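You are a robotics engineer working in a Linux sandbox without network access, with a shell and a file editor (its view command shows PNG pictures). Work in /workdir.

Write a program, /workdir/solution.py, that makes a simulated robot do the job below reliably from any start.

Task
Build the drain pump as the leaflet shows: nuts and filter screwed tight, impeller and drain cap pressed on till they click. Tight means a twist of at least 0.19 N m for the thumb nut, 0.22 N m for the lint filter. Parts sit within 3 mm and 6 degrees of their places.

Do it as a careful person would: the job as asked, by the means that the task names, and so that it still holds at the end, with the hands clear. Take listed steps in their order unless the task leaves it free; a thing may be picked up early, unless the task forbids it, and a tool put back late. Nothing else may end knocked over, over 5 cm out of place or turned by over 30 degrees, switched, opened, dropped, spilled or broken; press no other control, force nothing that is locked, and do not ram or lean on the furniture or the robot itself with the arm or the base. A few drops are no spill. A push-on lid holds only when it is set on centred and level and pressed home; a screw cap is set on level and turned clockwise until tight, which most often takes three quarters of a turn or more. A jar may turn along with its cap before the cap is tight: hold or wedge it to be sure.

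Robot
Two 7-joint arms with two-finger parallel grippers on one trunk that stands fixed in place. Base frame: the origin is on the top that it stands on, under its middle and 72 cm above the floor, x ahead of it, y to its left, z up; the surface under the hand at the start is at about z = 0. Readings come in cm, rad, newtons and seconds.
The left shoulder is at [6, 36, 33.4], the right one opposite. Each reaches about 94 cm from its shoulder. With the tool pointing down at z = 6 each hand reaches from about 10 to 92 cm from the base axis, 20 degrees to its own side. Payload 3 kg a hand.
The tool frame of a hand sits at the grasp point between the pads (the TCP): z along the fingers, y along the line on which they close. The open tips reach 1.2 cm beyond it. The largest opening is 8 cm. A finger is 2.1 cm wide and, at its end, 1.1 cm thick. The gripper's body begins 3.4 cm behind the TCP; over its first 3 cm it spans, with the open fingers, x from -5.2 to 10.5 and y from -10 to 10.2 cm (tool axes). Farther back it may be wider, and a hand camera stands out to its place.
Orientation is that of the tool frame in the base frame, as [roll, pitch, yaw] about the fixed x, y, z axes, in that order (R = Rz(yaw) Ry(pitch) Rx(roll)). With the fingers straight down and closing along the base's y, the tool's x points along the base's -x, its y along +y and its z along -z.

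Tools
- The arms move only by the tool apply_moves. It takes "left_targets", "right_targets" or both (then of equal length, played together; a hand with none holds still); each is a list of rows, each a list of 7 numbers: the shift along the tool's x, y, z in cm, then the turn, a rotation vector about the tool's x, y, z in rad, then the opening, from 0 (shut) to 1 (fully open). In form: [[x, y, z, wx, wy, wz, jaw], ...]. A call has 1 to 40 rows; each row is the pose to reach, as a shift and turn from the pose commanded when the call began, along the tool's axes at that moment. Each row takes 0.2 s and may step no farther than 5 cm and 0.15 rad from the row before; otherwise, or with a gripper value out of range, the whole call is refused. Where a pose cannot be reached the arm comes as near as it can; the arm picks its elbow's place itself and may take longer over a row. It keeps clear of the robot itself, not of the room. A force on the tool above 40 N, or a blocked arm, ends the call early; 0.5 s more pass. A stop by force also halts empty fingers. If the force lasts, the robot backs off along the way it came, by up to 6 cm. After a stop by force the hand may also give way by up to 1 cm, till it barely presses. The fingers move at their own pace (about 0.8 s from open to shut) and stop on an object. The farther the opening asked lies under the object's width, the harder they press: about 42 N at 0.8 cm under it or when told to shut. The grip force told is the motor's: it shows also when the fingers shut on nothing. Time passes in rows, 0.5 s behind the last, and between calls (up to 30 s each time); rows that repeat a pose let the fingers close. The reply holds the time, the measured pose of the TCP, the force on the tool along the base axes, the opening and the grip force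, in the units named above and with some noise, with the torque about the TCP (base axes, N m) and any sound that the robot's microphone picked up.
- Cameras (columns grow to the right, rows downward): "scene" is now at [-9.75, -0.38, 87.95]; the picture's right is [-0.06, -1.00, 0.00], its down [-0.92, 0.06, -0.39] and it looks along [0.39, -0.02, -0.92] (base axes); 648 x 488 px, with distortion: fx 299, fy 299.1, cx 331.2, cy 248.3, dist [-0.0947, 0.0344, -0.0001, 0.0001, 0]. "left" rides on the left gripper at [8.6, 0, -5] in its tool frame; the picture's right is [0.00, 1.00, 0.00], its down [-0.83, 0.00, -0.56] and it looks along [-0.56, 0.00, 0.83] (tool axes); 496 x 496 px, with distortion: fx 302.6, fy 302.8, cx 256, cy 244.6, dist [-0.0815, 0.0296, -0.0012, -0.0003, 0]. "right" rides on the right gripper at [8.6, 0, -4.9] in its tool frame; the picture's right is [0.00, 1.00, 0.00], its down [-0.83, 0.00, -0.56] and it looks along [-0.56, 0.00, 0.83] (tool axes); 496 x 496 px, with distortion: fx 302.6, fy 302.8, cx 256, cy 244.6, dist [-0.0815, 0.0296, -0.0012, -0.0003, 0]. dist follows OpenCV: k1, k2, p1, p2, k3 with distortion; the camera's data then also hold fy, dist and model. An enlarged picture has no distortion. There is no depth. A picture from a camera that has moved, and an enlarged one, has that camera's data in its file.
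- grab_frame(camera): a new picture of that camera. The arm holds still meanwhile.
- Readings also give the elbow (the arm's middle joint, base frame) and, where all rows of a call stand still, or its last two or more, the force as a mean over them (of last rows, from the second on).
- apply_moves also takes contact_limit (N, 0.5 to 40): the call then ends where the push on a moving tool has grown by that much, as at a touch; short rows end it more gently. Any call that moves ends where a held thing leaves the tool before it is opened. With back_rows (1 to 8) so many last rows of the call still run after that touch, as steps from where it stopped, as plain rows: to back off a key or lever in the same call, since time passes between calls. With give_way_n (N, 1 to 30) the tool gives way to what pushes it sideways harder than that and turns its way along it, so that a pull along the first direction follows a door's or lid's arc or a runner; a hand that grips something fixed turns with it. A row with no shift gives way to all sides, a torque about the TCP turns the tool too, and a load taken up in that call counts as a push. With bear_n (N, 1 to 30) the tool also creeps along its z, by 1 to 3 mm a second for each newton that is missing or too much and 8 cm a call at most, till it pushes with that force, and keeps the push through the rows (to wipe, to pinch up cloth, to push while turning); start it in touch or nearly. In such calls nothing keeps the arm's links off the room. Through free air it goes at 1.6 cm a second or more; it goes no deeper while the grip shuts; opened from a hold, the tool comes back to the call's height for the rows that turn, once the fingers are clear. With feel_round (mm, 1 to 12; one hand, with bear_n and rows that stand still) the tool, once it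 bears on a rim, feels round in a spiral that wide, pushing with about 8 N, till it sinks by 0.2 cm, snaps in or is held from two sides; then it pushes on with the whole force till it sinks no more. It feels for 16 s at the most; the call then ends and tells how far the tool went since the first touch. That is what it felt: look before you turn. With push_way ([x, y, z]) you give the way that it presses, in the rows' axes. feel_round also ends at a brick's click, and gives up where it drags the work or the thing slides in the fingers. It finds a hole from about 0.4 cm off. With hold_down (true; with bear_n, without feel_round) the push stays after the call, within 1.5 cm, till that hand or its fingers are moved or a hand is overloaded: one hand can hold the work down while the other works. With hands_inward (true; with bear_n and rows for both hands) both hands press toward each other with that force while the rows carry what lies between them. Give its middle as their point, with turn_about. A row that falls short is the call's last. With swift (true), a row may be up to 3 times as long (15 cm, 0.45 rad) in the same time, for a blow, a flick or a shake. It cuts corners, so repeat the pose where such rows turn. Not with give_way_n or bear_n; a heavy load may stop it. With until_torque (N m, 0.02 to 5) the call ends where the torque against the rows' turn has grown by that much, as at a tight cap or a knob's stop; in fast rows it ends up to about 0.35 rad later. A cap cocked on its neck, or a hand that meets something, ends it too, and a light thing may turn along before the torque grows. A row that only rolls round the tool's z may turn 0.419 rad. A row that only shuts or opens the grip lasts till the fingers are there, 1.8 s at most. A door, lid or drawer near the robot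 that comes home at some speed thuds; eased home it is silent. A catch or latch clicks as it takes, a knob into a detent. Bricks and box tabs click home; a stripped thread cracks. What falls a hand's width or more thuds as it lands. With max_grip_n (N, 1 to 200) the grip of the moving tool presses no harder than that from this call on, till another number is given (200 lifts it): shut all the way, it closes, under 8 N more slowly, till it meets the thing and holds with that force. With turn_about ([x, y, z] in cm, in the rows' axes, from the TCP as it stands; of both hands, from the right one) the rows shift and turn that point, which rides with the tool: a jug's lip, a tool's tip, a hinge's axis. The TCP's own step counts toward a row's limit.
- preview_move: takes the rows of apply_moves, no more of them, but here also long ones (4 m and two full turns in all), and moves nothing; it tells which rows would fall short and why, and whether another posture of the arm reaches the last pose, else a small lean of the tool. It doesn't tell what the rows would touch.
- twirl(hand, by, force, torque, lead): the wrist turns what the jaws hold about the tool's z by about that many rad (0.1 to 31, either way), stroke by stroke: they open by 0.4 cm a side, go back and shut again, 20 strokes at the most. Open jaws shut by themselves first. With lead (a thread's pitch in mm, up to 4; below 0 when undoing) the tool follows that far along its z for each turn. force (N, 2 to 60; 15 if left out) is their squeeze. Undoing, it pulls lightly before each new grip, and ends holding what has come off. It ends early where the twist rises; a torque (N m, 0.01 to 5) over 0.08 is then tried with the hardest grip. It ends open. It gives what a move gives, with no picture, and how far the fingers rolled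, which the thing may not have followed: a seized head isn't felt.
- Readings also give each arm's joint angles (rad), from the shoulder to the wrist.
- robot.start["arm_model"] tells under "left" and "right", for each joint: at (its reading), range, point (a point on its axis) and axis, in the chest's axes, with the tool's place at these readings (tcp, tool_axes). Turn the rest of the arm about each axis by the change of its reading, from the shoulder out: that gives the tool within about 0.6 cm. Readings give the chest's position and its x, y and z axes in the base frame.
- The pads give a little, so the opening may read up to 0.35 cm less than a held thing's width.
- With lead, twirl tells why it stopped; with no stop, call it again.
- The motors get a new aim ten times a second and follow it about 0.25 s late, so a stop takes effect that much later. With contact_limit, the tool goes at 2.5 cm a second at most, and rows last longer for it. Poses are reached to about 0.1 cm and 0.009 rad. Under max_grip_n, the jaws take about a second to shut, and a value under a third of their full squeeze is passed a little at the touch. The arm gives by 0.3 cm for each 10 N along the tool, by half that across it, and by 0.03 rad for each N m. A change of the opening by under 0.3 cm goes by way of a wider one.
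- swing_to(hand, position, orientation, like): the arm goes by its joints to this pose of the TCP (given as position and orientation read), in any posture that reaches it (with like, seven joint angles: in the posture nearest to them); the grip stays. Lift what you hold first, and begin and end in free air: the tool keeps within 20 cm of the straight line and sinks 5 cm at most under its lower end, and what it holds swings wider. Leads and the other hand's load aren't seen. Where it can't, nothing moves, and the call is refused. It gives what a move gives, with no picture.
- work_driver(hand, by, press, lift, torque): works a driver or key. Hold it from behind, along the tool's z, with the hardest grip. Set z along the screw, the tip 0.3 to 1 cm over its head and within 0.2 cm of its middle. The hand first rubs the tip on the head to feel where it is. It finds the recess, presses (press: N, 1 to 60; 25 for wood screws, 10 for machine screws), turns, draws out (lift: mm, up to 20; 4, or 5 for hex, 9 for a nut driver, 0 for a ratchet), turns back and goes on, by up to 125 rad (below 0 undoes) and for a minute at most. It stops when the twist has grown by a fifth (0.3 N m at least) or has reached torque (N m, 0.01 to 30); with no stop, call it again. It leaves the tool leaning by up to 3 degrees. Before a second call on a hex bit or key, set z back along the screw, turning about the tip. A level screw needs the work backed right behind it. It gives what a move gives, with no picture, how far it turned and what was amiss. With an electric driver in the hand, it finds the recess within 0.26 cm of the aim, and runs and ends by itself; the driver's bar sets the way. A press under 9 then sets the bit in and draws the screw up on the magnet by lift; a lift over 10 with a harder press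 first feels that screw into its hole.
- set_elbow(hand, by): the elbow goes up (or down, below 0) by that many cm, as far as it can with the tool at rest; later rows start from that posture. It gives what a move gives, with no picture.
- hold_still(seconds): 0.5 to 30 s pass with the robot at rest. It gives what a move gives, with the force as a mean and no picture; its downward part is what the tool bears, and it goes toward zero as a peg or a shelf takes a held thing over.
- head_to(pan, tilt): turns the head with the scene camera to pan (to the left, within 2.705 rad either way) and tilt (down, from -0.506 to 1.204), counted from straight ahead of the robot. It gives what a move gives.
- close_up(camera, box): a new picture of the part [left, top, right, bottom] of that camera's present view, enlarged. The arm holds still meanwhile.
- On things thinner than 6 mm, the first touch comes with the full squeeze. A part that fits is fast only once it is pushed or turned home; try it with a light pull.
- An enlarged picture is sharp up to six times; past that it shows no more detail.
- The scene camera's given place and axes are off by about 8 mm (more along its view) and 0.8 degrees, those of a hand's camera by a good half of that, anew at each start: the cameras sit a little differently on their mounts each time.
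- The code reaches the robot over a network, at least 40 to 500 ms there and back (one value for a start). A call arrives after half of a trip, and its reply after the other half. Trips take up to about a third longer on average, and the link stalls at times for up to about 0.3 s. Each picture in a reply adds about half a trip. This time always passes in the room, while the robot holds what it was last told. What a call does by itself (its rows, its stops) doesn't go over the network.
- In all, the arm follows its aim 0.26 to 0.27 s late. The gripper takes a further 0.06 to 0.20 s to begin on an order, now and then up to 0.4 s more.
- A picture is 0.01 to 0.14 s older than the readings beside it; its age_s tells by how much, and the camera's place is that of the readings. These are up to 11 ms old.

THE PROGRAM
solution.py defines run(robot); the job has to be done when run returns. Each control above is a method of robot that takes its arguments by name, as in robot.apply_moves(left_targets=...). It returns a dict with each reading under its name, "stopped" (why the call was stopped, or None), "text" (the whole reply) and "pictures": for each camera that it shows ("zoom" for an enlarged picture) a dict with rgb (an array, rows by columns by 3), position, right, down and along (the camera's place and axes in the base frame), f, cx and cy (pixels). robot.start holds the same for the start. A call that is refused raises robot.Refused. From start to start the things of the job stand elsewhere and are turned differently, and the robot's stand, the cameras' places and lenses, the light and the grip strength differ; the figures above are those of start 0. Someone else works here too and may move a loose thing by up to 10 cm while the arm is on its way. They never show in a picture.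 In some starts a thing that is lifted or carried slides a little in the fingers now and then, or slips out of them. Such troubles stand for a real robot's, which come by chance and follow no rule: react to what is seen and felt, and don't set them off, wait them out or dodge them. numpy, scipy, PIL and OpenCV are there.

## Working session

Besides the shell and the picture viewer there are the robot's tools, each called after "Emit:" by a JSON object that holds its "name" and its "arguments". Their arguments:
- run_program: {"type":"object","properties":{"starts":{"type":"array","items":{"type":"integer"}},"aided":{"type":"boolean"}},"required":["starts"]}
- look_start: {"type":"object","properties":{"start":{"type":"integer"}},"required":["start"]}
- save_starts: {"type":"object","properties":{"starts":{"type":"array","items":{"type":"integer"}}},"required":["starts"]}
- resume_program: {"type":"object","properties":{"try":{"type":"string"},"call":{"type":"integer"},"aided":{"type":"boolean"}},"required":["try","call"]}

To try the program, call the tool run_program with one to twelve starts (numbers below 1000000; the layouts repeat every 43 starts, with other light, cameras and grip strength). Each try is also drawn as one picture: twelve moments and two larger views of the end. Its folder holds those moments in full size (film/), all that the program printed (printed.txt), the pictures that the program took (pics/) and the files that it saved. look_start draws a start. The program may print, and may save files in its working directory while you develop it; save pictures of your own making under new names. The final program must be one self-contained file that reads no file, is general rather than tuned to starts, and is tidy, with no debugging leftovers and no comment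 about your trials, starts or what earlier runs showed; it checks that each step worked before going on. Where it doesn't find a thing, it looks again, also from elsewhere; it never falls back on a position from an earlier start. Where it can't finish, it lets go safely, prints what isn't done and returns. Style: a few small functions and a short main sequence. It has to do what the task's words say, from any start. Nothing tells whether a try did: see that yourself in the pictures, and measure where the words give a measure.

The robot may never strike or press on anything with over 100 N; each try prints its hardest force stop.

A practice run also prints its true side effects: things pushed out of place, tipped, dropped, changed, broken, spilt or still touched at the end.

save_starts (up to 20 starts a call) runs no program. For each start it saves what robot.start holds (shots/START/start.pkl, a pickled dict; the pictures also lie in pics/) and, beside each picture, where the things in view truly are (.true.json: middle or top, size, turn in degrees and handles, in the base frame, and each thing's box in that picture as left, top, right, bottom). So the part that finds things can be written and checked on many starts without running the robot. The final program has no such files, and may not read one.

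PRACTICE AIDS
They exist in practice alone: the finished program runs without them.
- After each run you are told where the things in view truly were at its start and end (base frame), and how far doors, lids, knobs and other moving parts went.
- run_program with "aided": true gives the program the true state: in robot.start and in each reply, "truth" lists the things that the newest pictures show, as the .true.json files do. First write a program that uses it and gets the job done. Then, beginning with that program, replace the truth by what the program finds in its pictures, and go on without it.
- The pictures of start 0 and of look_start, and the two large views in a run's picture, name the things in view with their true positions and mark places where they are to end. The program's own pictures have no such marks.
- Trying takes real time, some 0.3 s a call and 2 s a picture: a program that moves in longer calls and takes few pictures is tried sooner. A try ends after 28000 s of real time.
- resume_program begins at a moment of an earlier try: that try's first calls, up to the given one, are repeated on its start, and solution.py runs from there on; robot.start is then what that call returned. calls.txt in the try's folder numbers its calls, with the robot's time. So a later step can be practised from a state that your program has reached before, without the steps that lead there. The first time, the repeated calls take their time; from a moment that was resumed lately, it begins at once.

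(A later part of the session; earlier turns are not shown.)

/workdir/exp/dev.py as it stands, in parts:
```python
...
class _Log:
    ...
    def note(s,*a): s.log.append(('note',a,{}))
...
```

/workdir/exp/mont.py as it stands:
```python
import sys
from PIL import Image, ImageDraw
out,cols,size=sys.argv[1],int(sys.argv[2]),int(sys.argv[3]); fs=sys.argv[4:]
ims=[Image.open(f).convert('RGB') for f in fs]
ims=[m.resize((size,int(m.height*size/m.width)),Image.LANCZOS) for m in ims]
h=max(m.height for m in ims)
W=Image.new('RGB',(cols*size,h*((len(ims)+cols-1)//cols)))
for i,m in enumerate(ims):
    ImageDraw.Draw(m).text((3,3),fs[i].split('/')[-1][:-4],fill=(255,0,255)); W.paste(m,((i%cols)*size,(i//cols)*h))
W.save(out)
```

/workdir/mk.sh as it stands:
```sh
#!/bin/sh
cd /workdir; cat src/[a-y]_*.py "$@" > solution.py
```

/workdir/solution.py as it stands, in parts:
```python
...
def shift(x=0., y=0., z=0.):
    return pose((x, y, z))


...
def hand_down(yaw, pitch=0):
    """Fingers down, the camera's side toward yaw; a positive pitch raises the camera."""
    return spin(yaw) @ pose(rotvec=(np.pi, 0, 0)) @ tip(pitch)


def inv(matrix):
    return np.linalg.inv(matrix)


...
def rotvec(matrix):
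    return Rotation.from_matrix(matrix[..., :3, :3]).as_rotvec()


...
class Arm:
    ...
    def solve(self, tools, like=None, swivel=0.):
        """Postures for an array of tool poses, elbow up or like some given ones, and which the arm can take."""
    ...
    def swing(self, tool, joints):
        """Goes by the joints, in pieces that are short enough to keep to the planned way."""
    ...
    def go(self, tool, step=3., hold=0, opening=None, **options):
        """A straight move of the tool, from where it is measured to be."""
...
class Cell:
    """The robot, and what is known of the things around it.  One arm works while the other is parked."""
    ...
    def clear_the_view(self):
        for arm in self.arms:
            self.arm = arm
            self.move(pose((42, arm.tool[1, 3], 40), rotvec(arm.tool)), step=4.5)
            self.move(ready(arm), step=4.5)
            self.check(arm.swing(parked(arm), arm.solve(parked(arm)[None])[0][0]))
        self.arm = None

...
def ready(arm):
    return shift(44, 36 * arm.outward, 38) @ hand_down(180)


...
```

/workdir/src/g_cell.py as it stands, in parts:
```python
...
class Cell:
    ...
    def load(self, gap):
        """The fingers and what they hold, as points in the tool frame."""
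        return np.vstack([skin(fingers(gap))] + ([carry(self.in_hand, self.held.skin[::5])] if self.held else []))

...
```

```bash
cd /workdir && cat exp/truthy.py exp/p3.py exp/dev.py exp/res.py; head -c 600 exp/state.py
```

```text
# ---- dev only: survey from the true state
def truth_survey(cell):
    robot=cell.robot
    robot.head_to(pan=0,tilt=1.166); r=robot.grab_frame(camera='scene')
    truth=list({(t['name'],round(t['centre'][0]/2) if 'nut' in t['name'] else 0):t for t in r['truth']+robot.start.get('truth',[])}.values())
    NAMES={'magnet rotor':'rotor','brass bearing':'bearing','shaft seal':'shaft seal','impeller':'impeller','red housing seal':'red seal','pump housing':'housing','thumb nut':'nut','green filter seal':'green seal','lint filter':'filter','drain cap':'drain cap'}
    for t in truth:
        c=np.array(t['centre'])
        if 'leaflet' in t['name']: cell.leaflet=shift(c[0],c[1],0)@spin(t['yaw']+90)
        if 'red' in t['name']: cell.motor=cell.board=shift(c[0]-3,c[1]-21.5,1)
        for p in cell.parts:
            if p.place is None and p.name.endswith(NAMES.get(t['name'],'?')):
                p.place=pose(c)@spin(t['yaw']+90)@pose(-p.middle); break
def show(reply,arm,what=''):
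    s=arm.side; print('  ',what,'z %.2f'%arm.tool[2,3],'F',reply.get(s+'_mean force',reply[s+'_force']),'M',reply[s+'_moment'],'gap',arm.gap,(reply['stopped'] or '')[:200].split('): ')[-1].split('; the comm')[0],{k:v for k,v in reply.items() if not k.startswith(('left','right','chest','head','stopped')) and k not in('clock','stopped','text','pictures','truth')})
def rel(cell,P): 
    Q=inv(cell.motor)@P; return '%s tilt %.1f'%(Q[:3,3],angle(Q[:3,2],UP))
def sits(cell,part):
    arm=cell.arm; cam=cell.cameras[arm]; seat=cell.motor@part.seat; c=part.centre(seat); views=[cam.look(c,part.radius+2)]
    cell.move(shift(z=7)@arm.tool,hold=1); views.append(cam.look(c,part.radius+2))
    P,s=refine(views,part.shape,seat@spin(heading(part.place[:3,0])),[.3,.3,.5,.05,.05,.3*(part.period>1)],moved(cell.pump()+COILS,cell.motor),.5); print('   sits %.2f'%s,rel(cell,P))
def insert(cell,part):
    arm=cell.arm; seat=line_up(cell,part); over=lambda: arm.tool[2,3]-seat[2,3]
    r=arm.go(shift(z=part.drop-.05)@seat,step=.25,hold=1,contact_limit=4); show(r,arm,'down %.2f'%over()); print('   at',rel(cell,arm.tool@cell.in_hand))
    if over()>max(part.drop,part.mouth-.5)+.15:
        r=bear(cell,5,feel_round=3); show(r,arm,'felt %.2f'%over()); print('   at',rel(cell,arm.tool@cell.in_hand))
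    cell.cameras[arm].look(part.centre(arm.tool@cell.in_hand),part.radius+1.5); part.place=arm.tool@cell.in_hand
    let_go(cell); sits(cell,part)
    if part.shape is IMPELLER:
        top=cell.motor@part.seat@shift(z=1.9); arm.opening=0
        T=[top@pinch(0,y) for y in part.yaws]; k=cell.travel(arm,shift(z=6)@np.array(T)); cell.move(shift(z=1.6)@T[k],hold=1); settle(cell,shift(z=1.6)@T[k])
        r=arm.go(T[k],step=.25,hold=1,contact_limit=3); show(r,arm,'touch %.2f'%(arm.tool[2,3]-T[k][2,3]))
        for f in(5,10,15,20,28): r=bear(cell,f,5); show(r,arm,'press %d %.2f'%(f,arm.tool[2,3]-T[k][2,3]))
        arm.opening=3; cell.move(shift(z=3)@arm.tool,hold=1); sits(cell,part)
    part.mounted=True
def prepare(cell):
    cell.clear_the_view(); truth_survey(cell)
    for arm in cell.arms[::-1]: calibrate_hand(cell,arm); print(arm.side,cell.motor[:3,3])
def install(cell,part):
    if not cell.held: pick_up(cell,part); checkpoint(cell,part.name+' held')
    insert(cell,part)
def run(robot):
    cell=Cell(robot); prepare(cell)
    for part in cell.parts[:6]: install(cell,part)
    checkpoint(cell,'end')


# ---- dev only: logs every call and reply, checkpoints, resume
import pickle as _pk, time as _tm, traceback as _tb, base64 as _b64, zlib as _zl, builtins as _bi
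class _Log:
    def __init__(s,robot):
        s._r=robot; s.clock=0; s.start=robot.start; s.Refused=robot.Refused; s.n=0; s.reading=robot.start
        if _RESUME:
            s.start=dict(_RESUME['start']); s.start['pictures']={k:dict(v,rgb=np.zeros((488,648,3) if k=='scene' else (496,496,3),np.uint8)) for k,v in s.start['pictures'].items()}; s.n=_RESUME['n']; s.reading=_RESUME['reading']
        s.log=[('start',{},s._strip(s.start))]
    def _strip(s,r):
        r=dict(r)
        if 'pictures' in r: r['pictures']={k:{a:b for a,b in v.items() if a!='rgb'} for k,v in r['pictures'].items()}
        return r
    def __getattr__(s,n):
        def call(**kw):
            try: r=getattr(s._r,n)(**kw)
            except s.Refused as e: s.n+=1; s.log.append((n,kw,{'refused':str(e)})); raise
            s.n+=1; s.log.append((n,kw,s._strip(r))); s.last=r
            if 'clock' in r: s.clock=r['clock']; s.reading=s._strip(r)
            return r
        return call
    def note(s,*a): s.log.append(('note',a,{}))
_RESUME=_pk.loads(_zl.decompress(_b64.b64decode(_STATE))) if '_STATE' in globals() else None
def _state(cell):
    return dict(n=cell.robot.n,reading=cell.robot.reading,motor=cell.motor,board=cell.board,leaflet=cell.leaflet,arm=cell.arm and cell.arm.side,
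        parts=[(p.place,p.mounted) for p in cell.parts],errors=[c.error for c in[*cell.cameras.values(),cell.scene]],mounts=[c.mount for c in[*cell.cameras.values(),cell.scene]],openings=[a.opening for a in cell.arms],
        held=cell.held and cell.parts.index(cell.held),in_hand=cell.in_hand)
def _restore(cell,S):
    cell.motor,cell.board,cell.leaflet,cell.in_hand=S['motor'],S['board'],S['leaflet'],S['in_hand']; cell.held=None if S['held'] is None else cell.parts[S['held']]
    for p,(a,b) in zip(cell.parts,S['parts']): p.place,p.mounted=a,b
    for c,e,m in zip([*cell.cameras.values(),cell.scene],S['errors'],S['mounts']): c.error,c.mount=e,m
    for a,o in zip(cell.arms,S['openings']):
        a.opening=o; a.read(S['reading'])
        if a.side==S['arm']: cell.arm=a
def checkpoint(cell,name): cell.robot.note('state',name,_state(cell)); print('#',cell.robot.n,name,'t',cell.robot.clock)
_prepare,_install,_run=prepare,install,run
def prepare(cell):
    if _RESUME: _restore(cell,_RESUME)
    else: _prepare(cell)
def install(cell,part):
    if not part.mounted: checkpoint(cell,part.name); _install(cell,part)
def run(robot):
    np.set_printoptions(precision=2,suppress=True,linewidth=170)
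    lg=_Log(robot); t=_tm.time()
    try: _run(lg)
    except Exception: print(_tb.format_exc()[-500:])
    _pk.dump(lg.log,open('log.pkl','wb')); print('calls',lg.n,'clock',lg.clock,'real',round(_tm.time()-t),'cpu',round(_tm.process_time()))
"""python3 exp/res.py RUN NAME [k] -> exp/state.py (embed before dev.py); prints the call number"""
import sys,pickle,base64,zlib,glob
d=glob.glob(f'/workdir/runs/{sys.argv[1]}*')[0]; L=pickle.load(open(d+'/log.pkl','rb'))
S=[a[2] for n,a,r in L if n=='note' and a[0]=='state' and a[1]==sys.argv[2]][int(sys.argv[3]) if len(sys.argv)>3 else 0]
S['start']={k:v for k,v in L[0][2].items() if k!='truth'}; S['reading']={k:v for k,v in S['reading'].items() if k not in('truth','text','pictures')}
open('/workdir/exp/state.py','w').write('\n_STATE=%r\n'%base64.b64encode(zlib.compress(pickle.dumps(S)))); print(d.split('/')[-1],'call',S['n'])

_STATE=b'eJzVWntcE1cWDo8osGh9oFXrI7q2UpWQB+9C7iDUqaKIz10VpCEZSGhIYkgKKKhLpZV11rU6Xau1PmpdH/VBRS266kRrra5iXcXHrtYXrVakora6pSDsnXtnAgkE013399udP5g795xz7znfuTf3zDcs8H2v24sidBUxwbSXkUmy0J0tlFqrN2YxXFfnXKvJbKa0TDIt1hhMmjcYksguQxZ0FwOVaU03m3L1Vr3JyKQxwSQxVBo05wa5gyQme5E7uCYxqqli4t2SQRTdDambLHrKaFU7LOz+A5GcZF/PGH/2wZZGkv35j6nBj478kaIDkEWmyaKhkC57HftKsidWctcqkt2HGxT9K6SbY8qBo2PlNdy4AytIIDSEHop+Dg8Mg6Qs6VlqM0MCflJelGXRm/mJSRF/0d2RKNukN1olamOWgcrFEz3+OrTf2kN5JHtVmGg9d5tYSxI+xhV/mHDtFZJdygcHfoCqbx7fTYLV2/zkL90pEKKkDBmmPIxhj0x0kUTsd9Cj1JdJIuU3HJavUXRXiz5L54q5wo5RISKPcEF8Dke4GBBn3nCRortjfVfQCQF0cGwocp4EVi
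```

Emit:
{"name": "resume_program", "arguments": {"try": "022_start1", "call": 114}}

```text
start 1: the program ran to its end; ended at 335 s after 60 calls; force stops 0; side effects: none; picture: runs/024_start1/film.png
truly, at the start (base frame, cm): magnet rotor middle [27.8, -6.4, 4.5], turned -141.0 degrees; brass bearing middle [18.4, 6.1, 0.8], turned -108.0 degrees; shaft seal middle [18.9, 23.9, 0.5], turned -71.0 degrees; red housing seal middle [33.5, 33.5, 2.0], turned -90.0 degrees; pump housing middle [38.2, -4.0, 5.1], turned -90.0 degrees; green filter seal middle [40.9, 37.0, 2.0], turned -90.0 degrees; thumb nut middle [30.0, 0.1, 2.2], turned 71.0 degrees; thumb nut middle [19.1, -1.6, 1.2], turned 121.0 degrees; impeller middle [21.7, 11.6, 2.0], turned 5.0 degrees; lint filter middle [38.8, -17.1, 4.6], turned -19.0 degrees; drain cap middle [26.9, -21.5, 1.0], turned -135.0 degrees; pump leaflet middle [60.7, 2.1, 13.3], turned -90.0 degrees; pump motor middle [31.7, 12.0, 8.7], turned -90.0 degrees; blue work board middle [32.5, 12.0, 1.0], turned -90.0 degrees
truly, at the end (base frame, cm): red housing seal middle [33.5, 33.5, 2.0], turned -90.0 degrees; pump housing middle [38.1, -6.8, 5.1], turned -95.0 degrees; thumb nut middle [30.1, -17.5, 2.3], turned 95.0 degrees; thumb nut middle [19.1, -1.6, 1.2], turned 121.0 degrees; impeller middle [26.8, 21.6, 2.0], turned 145.0 degrees; lint filter middle [38.8, -17.1, 4.6], turned -19.0 degrees; drain cap middle [26.9, -21.5, 1.0], turned -135.0 degrees; blue work board middle [32.5, 12.0, 1.0], turned -90.0 degrees; pump motor middle [35.9, 4.9, 8.7], turned -103.0 degrees; pump leaflet middle [60.7, 2.1, 13.3], turned -90.0 degrees
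# 114 shaft seal t 0
   held 0.85 [ 0.04  0.07 -0.1 ] [-0.89  0.6   0.  ]
   motor 0.61 [-0.   -0.01 -0.  ] -0.52
   guide 0.54 [0.   0.03 2.2 ]
   motor 0.61 [-0.   -0.01 -0.  ] -0.52
   guide 0.52 [0.04 0.05 2.2 ]
   down 1.76 z 11.57 F [-0.5, 0.2, -1.1] M [0.0, 0.03, -0.03] gap 2.05 the force on the tool changed by as much as was asked {}
   at [0.06 0.03 8.95] tilt 0.3
   felt 1.21 z 11.02 F [-0.75, 0.35, 4.6] M [0.03, -0.02, 0.0] gap 2.05 it sank and bears again, or is held from two sides {'the right tool went since the first touch': [-0.02, -0.05, -0.09]}
   at [0.   0.04 8.41] tilt 1.0
   sits 0.93 [ 0.02 -0.02  7.2 ] tilt 0.2
# 135 impeller t 246.1
   far 0.82 [21.67 11.57  1.95] 0.00011459665254114654
   near 0.81 [21.68 11.58  1.95] 0.00011459347208369784 False
   gap 3.66 3.8
   far 0.79 [23.88 27.91  1.95] 0.00011459665254114654
   near 0.83 [23.89 27.92  1.95] 0.00011459665254114654 True
   gap 1.48 2.1
# 172 impeller held t 330.6
on.py", line 644, in travel
    self.follow(route(arm, room, detour, arm.solve(detour[None])[0][0], load), detour)
    ~~~~~~~~~~~^^^^^^^^^^^^^^^^^^^^^^^^^^^^^^^^^^^^^^^^^^^^^^^^^^^^^^^^^^^^^^^^^^^^^^^
  File "solution.py", line 658, in follow
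    self.check(self.arm.swing(over, joints))
    ~~~~~~~~~~^^^^^^^^^^^^^^^^^^^^^^^^^^^^^^
  File "solution.py", line 627, in check
    raise Trouble(f"the {part.name} slipped out of the fingers")
<run_path>.Trouble: the impeller slipped out of the fingers

calls 174 clock 334.6 real 202 cpu 31
```

View /workdir/runs/024_start1/film.png

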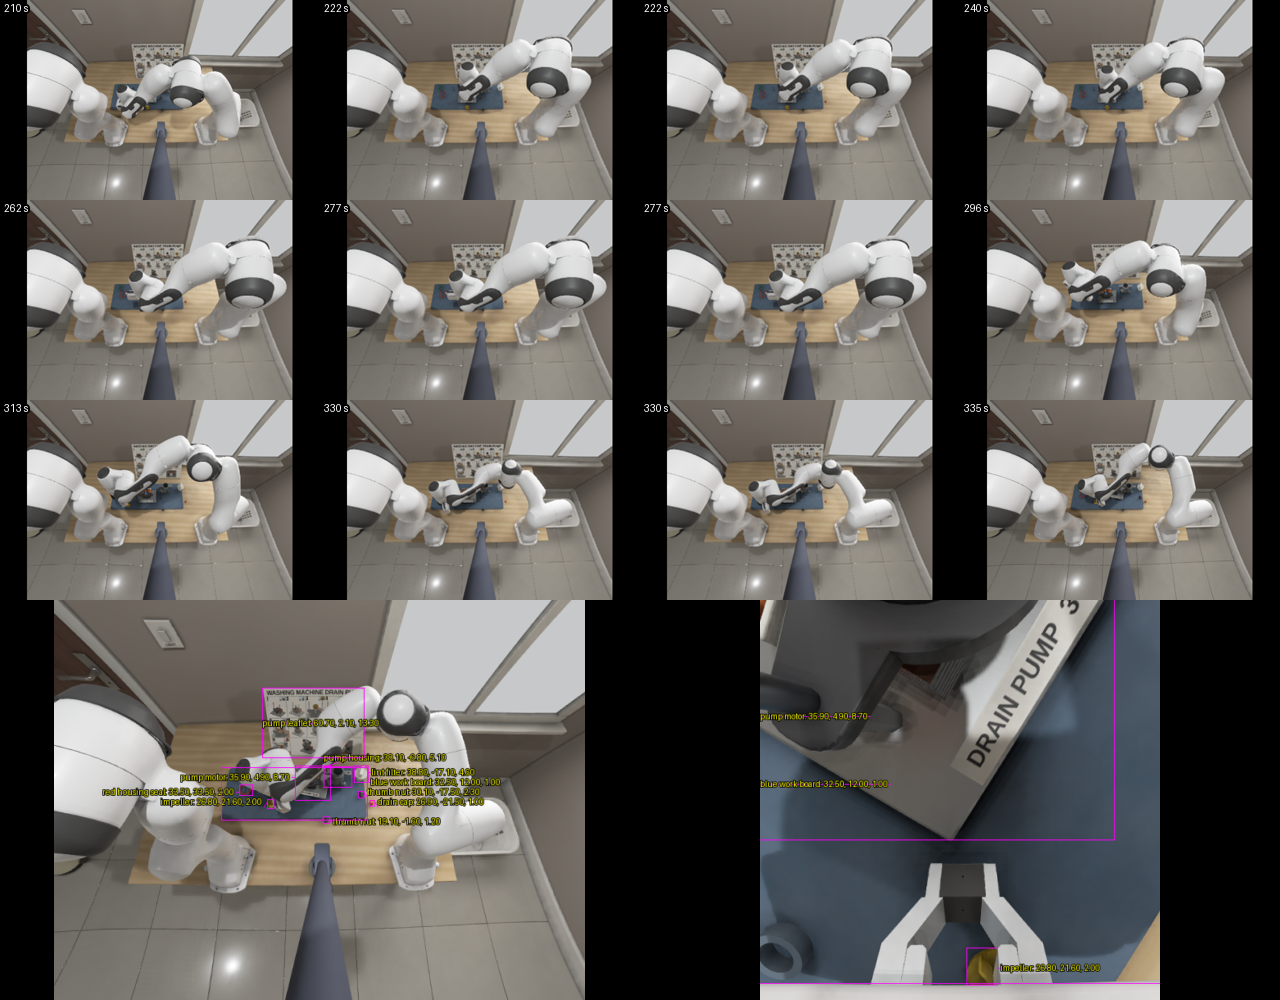

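```bash
cd /workdir && cat runs/024_start1/calls.txt | tail -70 | cut -c1-220; ls runs/024_start1/pics runs/024_start1/film
```

```text
102 184.1 s apply_moves
103 184.5 s close_up
104 186.4 s apply_moves
105 186.8 s close_up
106 201.0 s swing_to
107 202.7 s apply_moves
108 203.1 s close_up
109 206.4 s apply_moves
110 206.8 s close_up
111 208.8 s apply_moves
112 210.4 s apply_moves
113 211.9 s apply_moves
114 211.6 s apply_moves
115 214.1 s apply_moves
116 216.6 s swing_to
117 217.9 s apply_moves
118 218.3 s close_up
119 219.0 s close_up
120 221.2 s apply_moves
121 221.6 s close_up
122 223.3 s apply_moves
123 224.6 s apply_moves
124 225.9 s apply_moves
125 227.2 s apply_moves
126 228.5 s apply_moves
127 229.8 s apply_moves
128 231.6 s apply_moves
129 240.2 s apply_moves
130 240.6 s close_up
131 242.3 s apply_moves
132 243.8 s apply_moves
133 244.2 s close_up
134 246.1 s apply_moves
135 246.5 s close_up
136 262.0 s swing_to
137 263.3 s apply_moves
138 263.7 s close_up
139 276.4 s apply_moves
140 277.9 s swing_to
141 279.2 s apply_moves
142 279.6 s close_up
143 283.0 s apply_moves
144 284.4 s apply_moves
145 286.5 s apply_moves
146 288.0 s apply_moves
147 290.4 s apply_moves
148 296.1 s apply_moves
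149 298.2 s apply_moves
150 300.7 s apply_moves
151 302.0 s apply_moves
152 303.5 s apply_moves
153 304.9 s apply_moves
154 308.1 s apply_moves
155 309.4 s apply_moves
156 309.8 s close_up
157 312.5 s apply_moves
158 314.6 s apply_moves
159 315.7 s apply_moves
160 316.1 s close_up
161 319.1 s apply_moves
162 322.4 s apply_moves
163 323.5 s apply_moves
164 324.8 s apply_moves
165 325.9 s apply_moves
166 327.1 s apply_moves
167 328.2 s apply_moves
168 329.5 s apply_moves
169 330.6 s apply_moves
170 332.5 s apply_moves
171 334.6 s swing_to
runs/024_start1/film:
00_210s.png
01_222s.png
02_222s.png
03_240s.png
04_262s.png
05_277s.png
06_277s.png
07_296s.png
08_313s.png
09_330s.png
10_330s.png
11_335s.png

runs/024_start1/pics:
149_zoom.json
149_zoom.png
150_zoom.json
150_zoom.png
152_zoom.json
152_zoom.png
163_zoom.json
163_zoom.png
166_zoom.json
166_zoom.png
168_zoom.json
168_zoom.png
172_zoom.json
172_zoom.png
177_zoom.json
177_zoom.png
194_zoom.json
194_zoom.png
200_zoom.json
200_zoom.png
```

```bash
cd /workdir && cat > exp/lg.py <<'E'
"""python3 exp/lg.py RUN from to : compact log"""
import sys,pickle,glob,numpy as np
d=glob.glob(f'/workdir/runs/{sys.argv[1]}*')[0]; L=pickle.load(open(d+'/log.pkl','rb'))
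a,b=int(sys.argv[2]),int(sys.argv[3]); n=0
for e in L:
    if e[0]=='note' and e[1][0]=='state': n=e[1][2]['n']; break
    n-=0
k=None
for name,kw,r in L[1:]:
    if name=='note':
        if kw[0]=='state': k=kw[2]['n']; 
        if k is not None and a<=k<=b: print('--',kw[0],kw[1] if kw[0]=='state' else '')
        continue
    k=(k or 0)+1
    if not a<=k<=b: continue
    s=kw.get('hand') or ('left' if 'left_targets' in kw else 'right' if 'right_targets' in kw else None)
    o={x:y for x,y in kw.items() if x not in('left_targets','right_targets','hand','position','orientation','like','box')}
    if 'refused' in r: print(k,name,'REFUSED',r['refused'][:150]); continue
    if s: print(k,name[:5],s[0],len(kw.get(s+'_targets',[])),r['clock'],r[s+'_position'],np.round(np.degrees(r[s+'_orientation'])).astype(int).tolist(),'F',r[s+'_force'],'g',r[s+'_finger_gap'],('q',np.round(r[s+'_joint angles'],2).tolist()) if len(sys.argv)>4 else '',o or '',(r['stopped'] or '')[-90:])
    else: print(k,name,o)
E
python3 exp/lg.py 024 156 175 q
```

```text
156 apply r 5 308.1 [23.93, 28.03, 16.82] [180, 0, -60] F [0.2, -0.2, 0.4] g 4.71 ('q', [0.65, 0.7, 0.76, 1.72, -0.57, 0.96, -0.46])  
157 apply r 2 309.4 [23.92, 27.93, 16.92] [180, 0, -60] F [-0.6, 0.9, 0.8] g 4.71 ('q', [0.65, 0.69, 0.76, 1.72, -0.57, 0.96, -0.46])  
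158 close_up {'camera': 'right'}
159 apply r 1 312.5 [23.92, 27.93, 16.91] [180, 0, -60] F [0.1, -0.6, 0.2] g 3.29 ('q', [0.65, 0.69, 0.76, 1.72, -0.57, 0.96, -0.46])  
160 swing_to REFUSED it found no way there; nothing moved
161 apply r 4 314.6 [23.83, 27.84, 7.16] [180, 0, -71] F [0.0, -0.6, -0.1] g 3.29 ('q', [0.75, 0.83, 0.62, 1.72, -0.64, 0.8, -0.24])  
162 apply r 2 315.7 [23.82, 27.87, 7.02] [180, 0, -71] F [-0.3, 0.4, -0.5] g 3.29 ('q', [0.75, 0.83, 0.62, 1.72, -0.64, 0.8, -0.23])  
163 close_up {'camera': 'right'}
164 apply r 2 319.1 [23.82, 27.86, 6.91] [180, 0, -71] F [-1.0, 0.2, -0.4] g 3.29 ('q', [0.75, 0.84, 0.62, 1.72, -0.64, 0.8, -0.23]) {'contact_limit': 8} 
165 apply r 3 322.4 [23.93, 27.81, 5.15] [-180, 0, -72] F [0.9, 0.0, 0.1] g 3.29 ('q', [0.29, 1.73, 1.54, 1.65, -1.74, 1.55, 0.06]) {'contact_limit': 8} 
166 apply r 2 323.5 [23.93, 27.81, 5.15] [-180, 0, -72] F [0.4, 1.1, 0.1] g 3.29 ('q', [0.29, 1.73, 1.54, 1.65, -1.74, 1.55, 0.06])  
167 apply r 2 324.8 [23.93, 27.85, 3.8] [180, 0, -72] F [0.9, -0.7, 0.2] g 3.29 ('q', [0.3, 1.68, 1.47, 1.62, -1.68, 1.48, 0.06])  
168 apply r 2 325.9 [23.92, 27.85, 3.79] [180, 0, -72] F [-0.2, 0.0, -0.4] g 3.29 ('q', [0.3, 1.68, 1.47, 1.62, -1.68, 1.48, 0.06])  
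169 apply r 2 327.1 [23.92, 27.85, 3.8] [180, 0, -72] F [1.1, -0.3, 0.4] g 3.29 ('q', [0.3, 1.68, 1.47, 1.62, -1.68, 1.48, 0.06])  
170 apply r 2 328.2 [23.92, 27.85, 3.8] [180, 0, -72] F [0.5, 0.8, 0.3] g 3.29 ('q', [0.3, 1.68, 1.47, 1.62, -1.68, 1.48, 0.06])  
171 apply r 1 329.5 [23.93, 27.85, 3.81] [180, 0, -72] F [-0.1, -0.6, 0.3] g 1.48 ('q', [0.3, 1.68, 1.47, 1.62, -1.68, 1.48, 0.06])  
172 apply r 3 330.6 [23.92, 27.85, 3.81] [180, 0, -72] F [0.2, -0.8, 0.3] g 1.48 ('q', [0.3, 1.68, 1.47, 1.62, -1.68, 1.48, 0.06])  
-- state impeller held
173 apply r 9 332.5 [23.92, 27.85, 3.81] [180, 0, -72] F [-0.3, -0.2, 0.8] g 1.48 ('q', [0.3, 1.68, 1.47, 1.62, -1.68, 1.48, 0.06])  
174 swing r 0 334.6 [31.1, 15.14, 4.13] [-176, -21, -74] F [3.2, -0.2, 2.1] g 0.0 ('q', [0.27, 1.12, 1.09, 1.83, -1.25, 1.4, 0.03])  ped (right hand): the held thing left the tool; the commanded pose is now the measured one
```

```bash
cd /workdir && python3 exp/mont.py pics/m.png 3 420 runs/024_start1/pics/1[5-9]*_zoom.png runs/024_start1/pics/200_zoom.png && echo ok
```

```text
ok
```

View /workdir/pics/m.png

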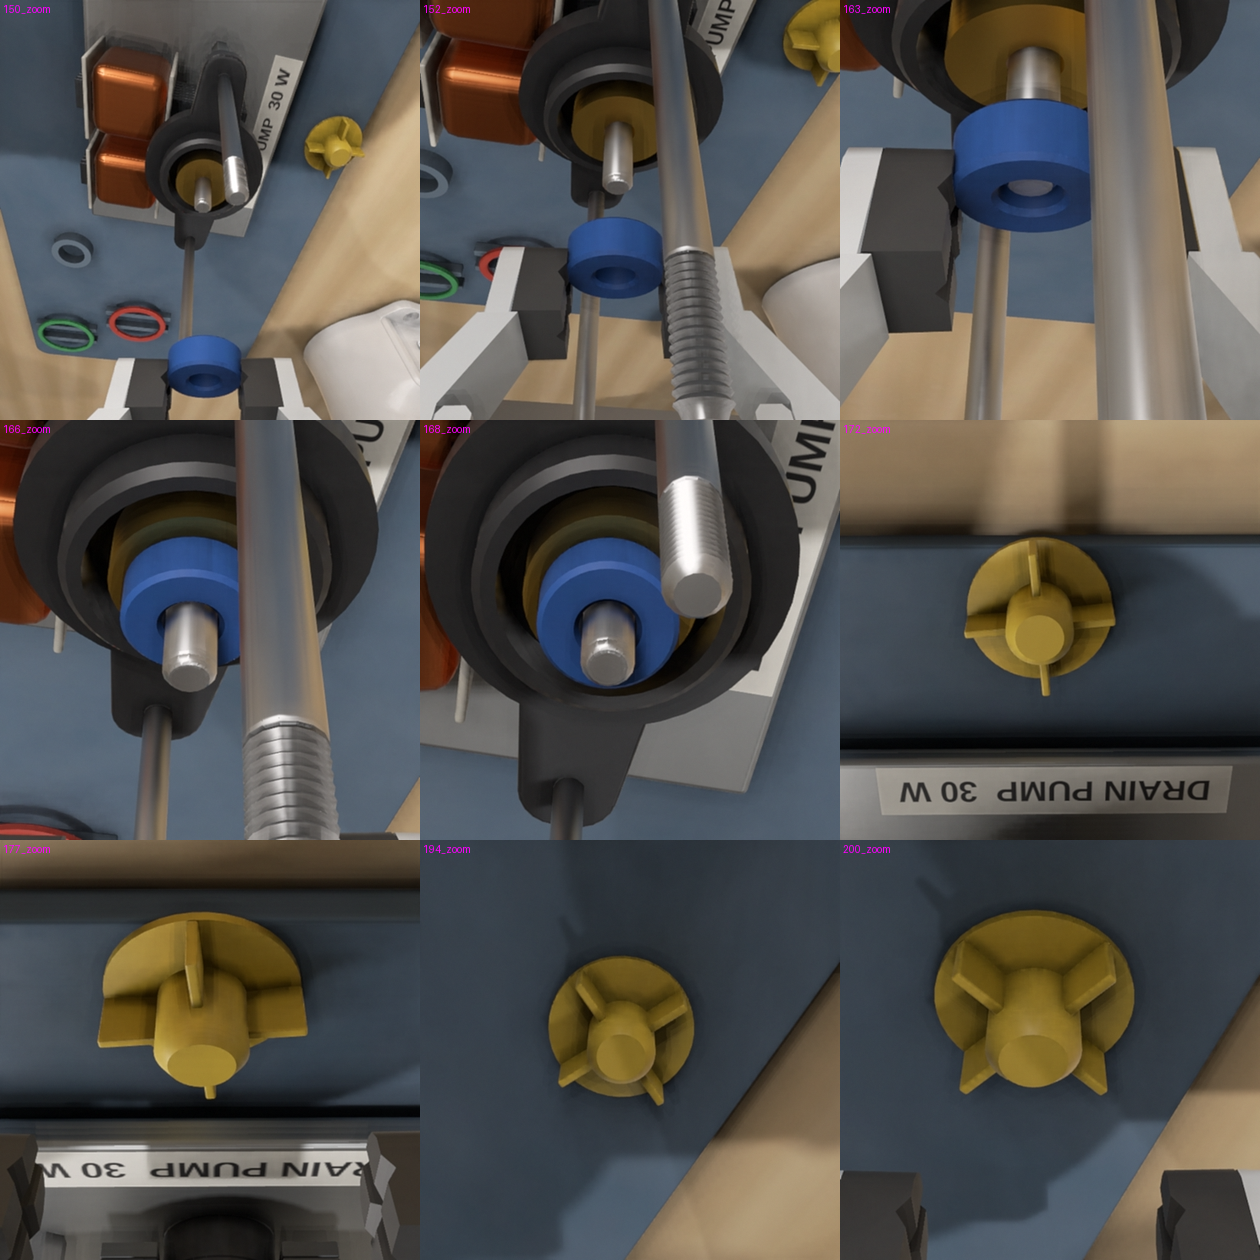

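```bash
cd /workdir && python3 - <<'E'
import pickle,glob
L=pickle.load(open('runs/024_start1/log.pkl','rb'))
calls=[e for e in L[1:] if e[0]!='note']
for i,(n,kw,r) in enumerate(calls):
    k=115+i
    if k in (164,165,166,167,172,173): print(k,n,{a:b for a,b in kw.items()},'\n   ',r['text'][:1200],'\n')
E
```

```text
164 apply_moves {'right_targets': [[-0.007172977740385278, -0.04348515838353606, 1.5829110613328614, 0.0008240897904550446, 0.001988795581119728, 0.013909271513770667, 0.4125], [-0.014345955480770556, -0.08697031676707212, 3.165822122665723, 0.0016481795809100892, 0.003977591162239456, 0.027818543027541335, 0.4125]], 'contact_limit': 8} 
    clock: 319.1
left_position: [10.0, 76.02, 38.0]
left_orientation: [-3.141, -0.002, -1.661]
left_force: [-1.3, -1.3, 0.1]
left_moment: [-0.02, 0.02, 0.0]
left_finger_gap: 1.65
left_grip_force: 0.1
left_joint angles: [-1.428, -0.482, -0.038, 2.429, -0.019, 1.194, 0.026]
left_elbow: [4.4, 28.79, 65.33]
right_position: [23.82, 27.86, 6.91]
right_orientation: [3.14, 0.004, -1.234]
right_force: [-1.0, 0.2, -0.4]
right_moment: [-0.01, 0.02, 0.01]
right_finger_gap: 3.29
right_grip_force: 0.1
right_joint angles: [0.749, 0.836, 0.62, 1.719, -0.641, 0.798, -0.234]
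right_elbow: [23.03, -13.69, 49.54]
right hand out of reach, approached as far as the arm can: row 1 (row 1: the arm would meet the robot's body; short by 1.4 cm and 0.017 rad)
right joints allow a turn about the tool's z of: [0.0, -1.571]
chest position: [0.01, -0.01, 33.41]
chest axes: [[1.0, 0.0, 0.0], [0.0, 1.0, 0.0], [0.0, 0.0, 1.0]]
head pan, tilt: [-0.002, 1.168] 

165 apply_moves {'right_targets': [[-0.010512034714574625, -0.04568697275218625, 1.9279241084948628, 0.0008240897904550446, 0.001988795581119728, 0.013909271513770667, 0.4125], [-0.02102406942914925, -0.0913739455043725, 3.8558482169897257, 0.0016481795809100892, 0.003977591162239456, 0.027818543027541335, 0.4125], [-0.02102406942914925, -0.0913739455043725, 3.8558482169897257, 0.0016481795809100892, 0.003977591162239456, 0.027818543027541335, 0.4125]], 'contact_limit': 8} 
    clock: 322.4
left_position: [10.0, 76.02, 38.0]
left_orientation: [-3.141, -0.002, -1.661]
left_force: [-0.4, 1.2, -0.1]
left_moment: [0.02, -0.03, 0.03]
left_finger_gap: 1.65
left_grip_force: 0.2
left_joint angles: [-1.428, -0.482, -0.038, 2.429, -0.019, 1.194, 0.026]
left_elbow: [4.4, 28.79, 65.33]
right_position: [23.93, 27.81, 5.15]
right_orientation: [-3.137, 0.0, -1.257]
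right_force: [0.9, 0.0, 0.1]
right_moment: [-0.01, 0.01, 0.01]
right_finger_gap: 3.29
right_grip_force: 0.1
right_joint angles: [0.293, 1.733, 1.536, 1.646, -1.74, 1.548, 0.059]
right_elbow: [33.12, -19.17, 28.18]
right hand out of reach, approached as far as the arm can: row 2 (row 2: the arm would meet the robot's body; short by 1.9 cm and 0.017 rad)
right joints allow a turn about the tool's z of: [0.0, -1.745]
chest position: [0.01, -0.01, 33.41]
chest axes: [[1.0, 0.0, 0.0], [0.0, 1.0, 0.0], [0.0, 0.0, 1.0]]
head pan, tilt: [-0.002, 1.168] 

166 apply_moves {'right_targets': [[-0.07194641122834255, 0.008669077362633004, 1.2574977937814946, -0.002755586829128402, 6.6346401771303934e-06, 0.0028892353345037055, 0.4125], [-0.07194641122834255, 0.008669077362633004, 1.2574977937814946, -0.002755586829128402, 6.6346401771303934e-06, 0.0028892353345037055, 0.4125]]} 
    clock: 323.5
left_position: [10.0, 76.02, 38.0]
left_orientation: [-3.141, -0.002, -1.661]
left_force: [0.1, 0.5, 0.6]
left_moment: [-0.02, 0.04, 0.01]
left_finger_gap: 1.65
left_grip_force: 0.0
left_joint angles: [-1.428, -0.482, -0.038, 2.429, -0.019, 1.194, 0.026]
left_elbow: [4.4, 28.79, 65.33]
right_position: [23.93, 27.81, 5.15]
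right_orientation: [-3.137, 0.0, -1.257]
right_force: [0.4, 1.1, 0.1]
right_moment: [0.0, -0.02, -0.02]
right_finger_gap: 3.29
right_grip_force: 0.0
right_joint angles: [0.293, 1.731, 1.536, 1.646, -1.74, 1.548, 0.059]
right_elbow: [33.12, -19.17, 28.18]
right hand out of reach, approached as far as the arm can: row 1 (row 1: the arm would meet the robot's body; short by 1.3 cm and 0.0 rad)
right joints allow a turn about the tool's z of: [0.0, -1.745]
chest position: [0.01, -0.01, 33.41]
chest axes: [[1.0, 0.0, 0.0], [0.0, 1.0, 0.0], [0.0, 0.0, 1.0]]
head pan, tilt: [-0.002, 1.168] 

167 apply_moves {'right_targets': [[-0.07194641122834255, 0.008669077362633004, 1.2574977937814946, -0.002755586829128402, 6.6346401771303934e-06, 0.0028892353345037055, 0.4125], [-0.07194641122834255, 0.008669077362633004, 1.2574977937814946, -0.002755586829128402, 6.6346401771303934e-06, 0.0028892353345037055, 0.4125]]} 
    clock: 324.8
left_position: [10.0, 76.02, 38.0]
left_orientation: [-3.141, -0.002, -1.661]
left_force: [-0.2, 0.2, 0.8]
left_moment: [0.01, -0.01, 0.0]
left_finger_gap: 1.65
left_grip_force: 0.1
left_joint angles: [-1.428, -0.482, -0.038, 2.429, -0.019, 1.194, 0.026]
left_elbow: [4.4, 28.79, 65.33]
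right_position: [23.93, 27.85, 3.8]
right_orientation: [3.137, -0.005, -1.257]
right_force: [0.9, -0.7, 0.2]
right_moment: [0.01, -0.01, -0.01]
right_finger_gap: 3.29
right_grip_force: 0.1
right_joint angles: [0.305, 1.684, 1.473, 1.625, -1.684, 1.484, 0.056]
right_elbow: [33.58, -18.86, 29.1]
right joints allow a turn about the tool's z of: [0.0, -1.745]
chest position: [0.01, -0.01, 33.41]
chest axes: [[1.0, 0.0, 0.0], [0.0, 1.0, 0.0], [0.0, 0.0, 1.0]]
head pan, tilt: [-0.002, 1.168] 

172 apply_moves {'right_targets': [[0.0049999791666917775, 0.004592580036896739, -0.9999769539429082, 3.331544688804886e-24, -1.4456028966473392e-19, -5.2602327122543574e-18, 0.0], [0.009999958333383555, 0.009185160073793478, -1.9999539078858164, 6.663089377609772e-24, -2.8912057932946783e-19, -1.0520465424508715e-17, 0.0], [0.014999937500075333, 0.013777740110690218, -2.999930861828725, 9.994634066414658e-24, -4.336808689942018e-19, -1.5780698136763073e-17, 0.0]]} 
    clock: 330.6
left_position: [10.0, 76.02, 38.0]
left_orientation: [-3.141, -0.002, -1.661]
left_force: [-0.6, -0.8, 0.4]
left_moment: [0.02, -0.01, 0.0]
left_finger_gap: 1.65
left_grip_force: 0.0
left_joint angles: [-1.428, -0.482, -0.038, 2.429, -0.019, 1.194, 0.026]
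left_elbow: [4.4, 28.79, 65.33]
right_position: [23.92, 27.85, 3.81]
right_orientation: [3.137, -0.005, -1.257]
right_force: [0.2, -0.8, 0.3]
right_moment: [0.02, -0.01, -0.01]
right_finger_gap: 1.48
right_grip_force: 37.1
right_joint angles: [0.305, 1.684, 1.473, 1.625, -1.684, 1.484, 0.056]
right_elbow: [33.58, -18.86, 29.1]
right hand out of reach, approached as far as the arm can: row 1 (row 1: the arm would meet the robot's body; short by 1.0 cm and 0.0 rad)
right joints allow a turn about the tool's z of: [0.0, -1.745]
chest position: [0.01, -0.01, 33.41]
chest axes: [[1.0, 0.0, 0.0], [0.0, 1.0, 0.0], [0.0, 0.0, 1.0]]
head pan, tilt: [-0.002, 1.168] 

173 apply_moves {'right_targets': [[0.014549939375075698, 0.013364407907367593, -2.909932935973863, 1.1105148962682954e-24, -4.818676322157797e-20, -1.753410904084786e-18, 0.0], [0.029099878750151395, 0.026728815814735185, -5.819865871947726, 2.2210297925365907e-24, -9.637352644315594e-20, -3.506821808169572e-18, 0.0], [0.04364981812522709, 0.04009322372210278, -8.729798807921588, 3.331544688804886e-24, -1.4456028966473392e-19, -5.2602327122543574e-18, 0.0], [0.05819975750030279, 0.05345763162947037, -11.639731743895451, 4.4420595850731815e-24, -1.927470528863119e-19, -7.013643616339144e-18, 0.0], [0.0727496968753785, 0.06682203953683796, -14.549664679869315, 5.552574481341477e-24, -2.409338161078899e-19, -8.76705452042393e-18, 0.0], [0.08729963625045419, 0.08018644744420556, -17.459597615843176, 6.663089377609772e-24, -2.8912057932946783e-19, -1.0520465424508715e-17, 0.0], [0.10184957562552989, 0.09355085535157315, -20.36953055181704, 7.773604273878068e-24, -3.3730734255104583e-19, -1.2273876328593502e-17, 0.0], [0.11639951500060558, 0.10691526325894074, -23.279463487790903, 8.884119170146363e-24, -3.854941057726238e-19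, -1.4027287232678288e-17, 0.0], [0.13094945437568128, 0.12027967116630833, -26.189396423764766, 9.994634066414658e-24, -4.336808689942018e-19, -1.5780698136763073e-17, 0.0]]} 
    clock: 332.5
left_position: [10.0, 76.02, 38.0]
left_orientation: [-3.141, -0.002, -1.661]
left_force: [-0.3, 0.7, 0.5]
left_moment: [0.01, 0.03, 0.0]
left_finger_gap: 1.65
left_grip_force: 0.1
left_joint angles: [-1.428, -0.482, -0.038, 2.429, -0.019, 1.194, 0.026]
left_elbow: [4.4, 28.79, 65.33]
right_position: [23.92, 27.85, 3.81]
right_orientation: [3.137, -0.005, -1.257]
right_force: [-0.3, -0.2, 0.8]
right_moment: [-0.01, -0.03, 0.0]
right_finger_gap: 1.48
right_grip_force: 37.2
right_joint angles: [0.305, 1.684, 1.473, 1.625, -1.684, 1.484, 0.056]
right_elbow: [33.58, -18.86, 29.1]
right hand out of reach, approached as far as the arm can: row 1 (row 1: the arm would meet the robot's body; short by 2.9 cm and 0.0 rad)
right joints allow a turn about the tool's z of: [0.0, -1.745]
chest position: [0.01, -0.01, 33.41]
chest axes: [[1.0, 0.0, 0.0], [0.0, 1.0, 0.0], [0.0, 0.0, 1.0]]
head pan, tilt: [-0.002, 1.168] 
```

```bash
cd /workdir
cp solution.py exp/last_sol.py
cat > exp/e13.py <<'E'

def prepare(cell): pass
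def install(cell,part): pass
def run(robot):
    cell=Cell(robot); cell.clear_the_view(); arm=cell.arms[1]; cell.arm=arm
    def sw(T):
        q,ok=arm.solve(T[None]); 
        if ok[0]: arm.swing(T,q[0]); arm.go(T,hold=1)
        return ok[0]
    sw(ready(arm))
    for name,c,azs,home in(('other',(6,36),(-75,-50,-25,5),(38,10)),('mast',(0,0),(-45,0,45),(38,0)),('own',(6,-36),(70,40,10,-30),(42,-28))):
        for yaw in range(0,360,30):
            if not sw(shift(*home,38)@hand_down(yaw)): continue
            for az in azs:
                for z,pitch in((2,0),(20,0),(2,-25),(2,40)):
                    if (z,pitch)!=(2,0) and azs.index(az)%2==0: continue
                    rows=[]
                    for d in [34,*range(30,6,-2)]:
                        T=shift(c[0]+d*np.cos(np.radians(az)),c[1]+d*np.sin(np.radians(az)),z)@hand_down(yaw,pitch); w=inv(arm.tool)@T
                        rows.append([*w[:3,3].tolist(),*rotvec(w).tolist(),.5])
                    robot.note('probe',name,c,az,yaw,z,pitch)
                    try: robot.preview_move(right_targets=rows)
                    except robot.Refused as e: print(e)
E
./mk.sh exp/e13.py exp/dev.py; ls -la --time-style=full-iso runs/*/printed.txt | awk '{print $7,$9}' | tail -14
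```

```text
10:55:13.218181555 runs/009_start15/printed.txt
11:00:09.847275700 runs/010_start15/printed.txt
11:03:39.734211664 runs/011_start15/printed.txt
11:07:43.570226158 runs/012_start15/printed.txt
11:14:29.538250290 runs/013_start58/printed.txt
11:16:56.136865715 runs/014_start58/printed.txt
11:18:39.774265165 runs/015_start58/printed.txt
11:25:15.536536290 runs/016_start101/printed.txt
11:48:59.856500980 runs/019_start62/printed.txt
12:12:38.569749866 runs/020_start1/printed.txt
12:22:20.046492253 runs/021_start1/printed.txt
12:30:25.734840697 runs/022_start1/printed.txt
12:38:00.763316886 runs/023_start1/printed.txt
12:48:10.880721889 runs/024_start1/printed.txt
```

Emit:
{"name": "run_program", "arguments": {"starts": [1]}}

```text
start 1: the program ran to its end; ended at 247 s after 343 calls; force stops 0; side effects: none; picture: runs/025_start1/film.png
truly, at the start (base frame, cm): magnet rotor middle [27.8, -6.4, 4.5], turned -141.0 degrees; brass bearing middle [18.4, 6.1, 0.8], turned -108.0 degrees; shaft seal middle [18.9, 23.9, 0.5], turned -71.0 degrees; red housing seal middle [33.5, 33.5, 2.0], turned -90.0 degrees; pump housing middle [38.2, -4.0, 5.1], turned -90.0 degrees; green filter seal middle [40.9, 37.0, 2.0], turned -90.0 degrees; thumb nut middle [30.0, 0.1, 2.2], turned 71.0 degrees; thumb nut middle [19.1, -1.6, 1.2], turned 121.0 degrees; impeller middle [21.7, 11.6, 2.0], turned 5.0 degrees; lint filter middle [38.8, -17.1, 4.6], turned -19.0 degrees; drain cap middle [26.9, -21.5, 1.0], turned -135.0 degrees; pump leaflet middle [60.7, 2.1, 13.3], turned -90.0 degrees; pump motor middle [31.7, 12.0, 8.7], turned -90.0 degrees; blue work board middle [32.5, 12.0, 1.0], turned -90.0 degrees
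truly, at the end (base frame, cm): magnet rotor middle [27.8, -6.4, 4.5], turned -141.0 degrees; brass bearing middle [18.4, 6.1, 0.8], turned -108.0 degrees; shaft seal middle [18.9, 23.9, 0.5], turned -71.0 degrees; red housing seal middle [33.5, 33.5, 2.0], turned -90.0 degrees; pump housing middle [38.2, -4.0, 5.1], turned -90.0 degrees; green filter seal middle [40.9, 37.0, 2.0], turned -90.0 degrees; thumb nut middle [30.0, 0.1, 2.2], turned 71.0 degrees; thumb nut middle [19.1, -1.6, 1.2], turned 121.0 degrees; impeller middle [21.7, 11.6, 2.0], turned 5.0 degrees; lint filter middle [38.8, -17.1, 4.6], turned -19.0 degrees; drain cap middle [26.9, -21.5, 1.0], turned -135.0 degrees
calls 343 clock 242.7 real 376 cpu 3
```

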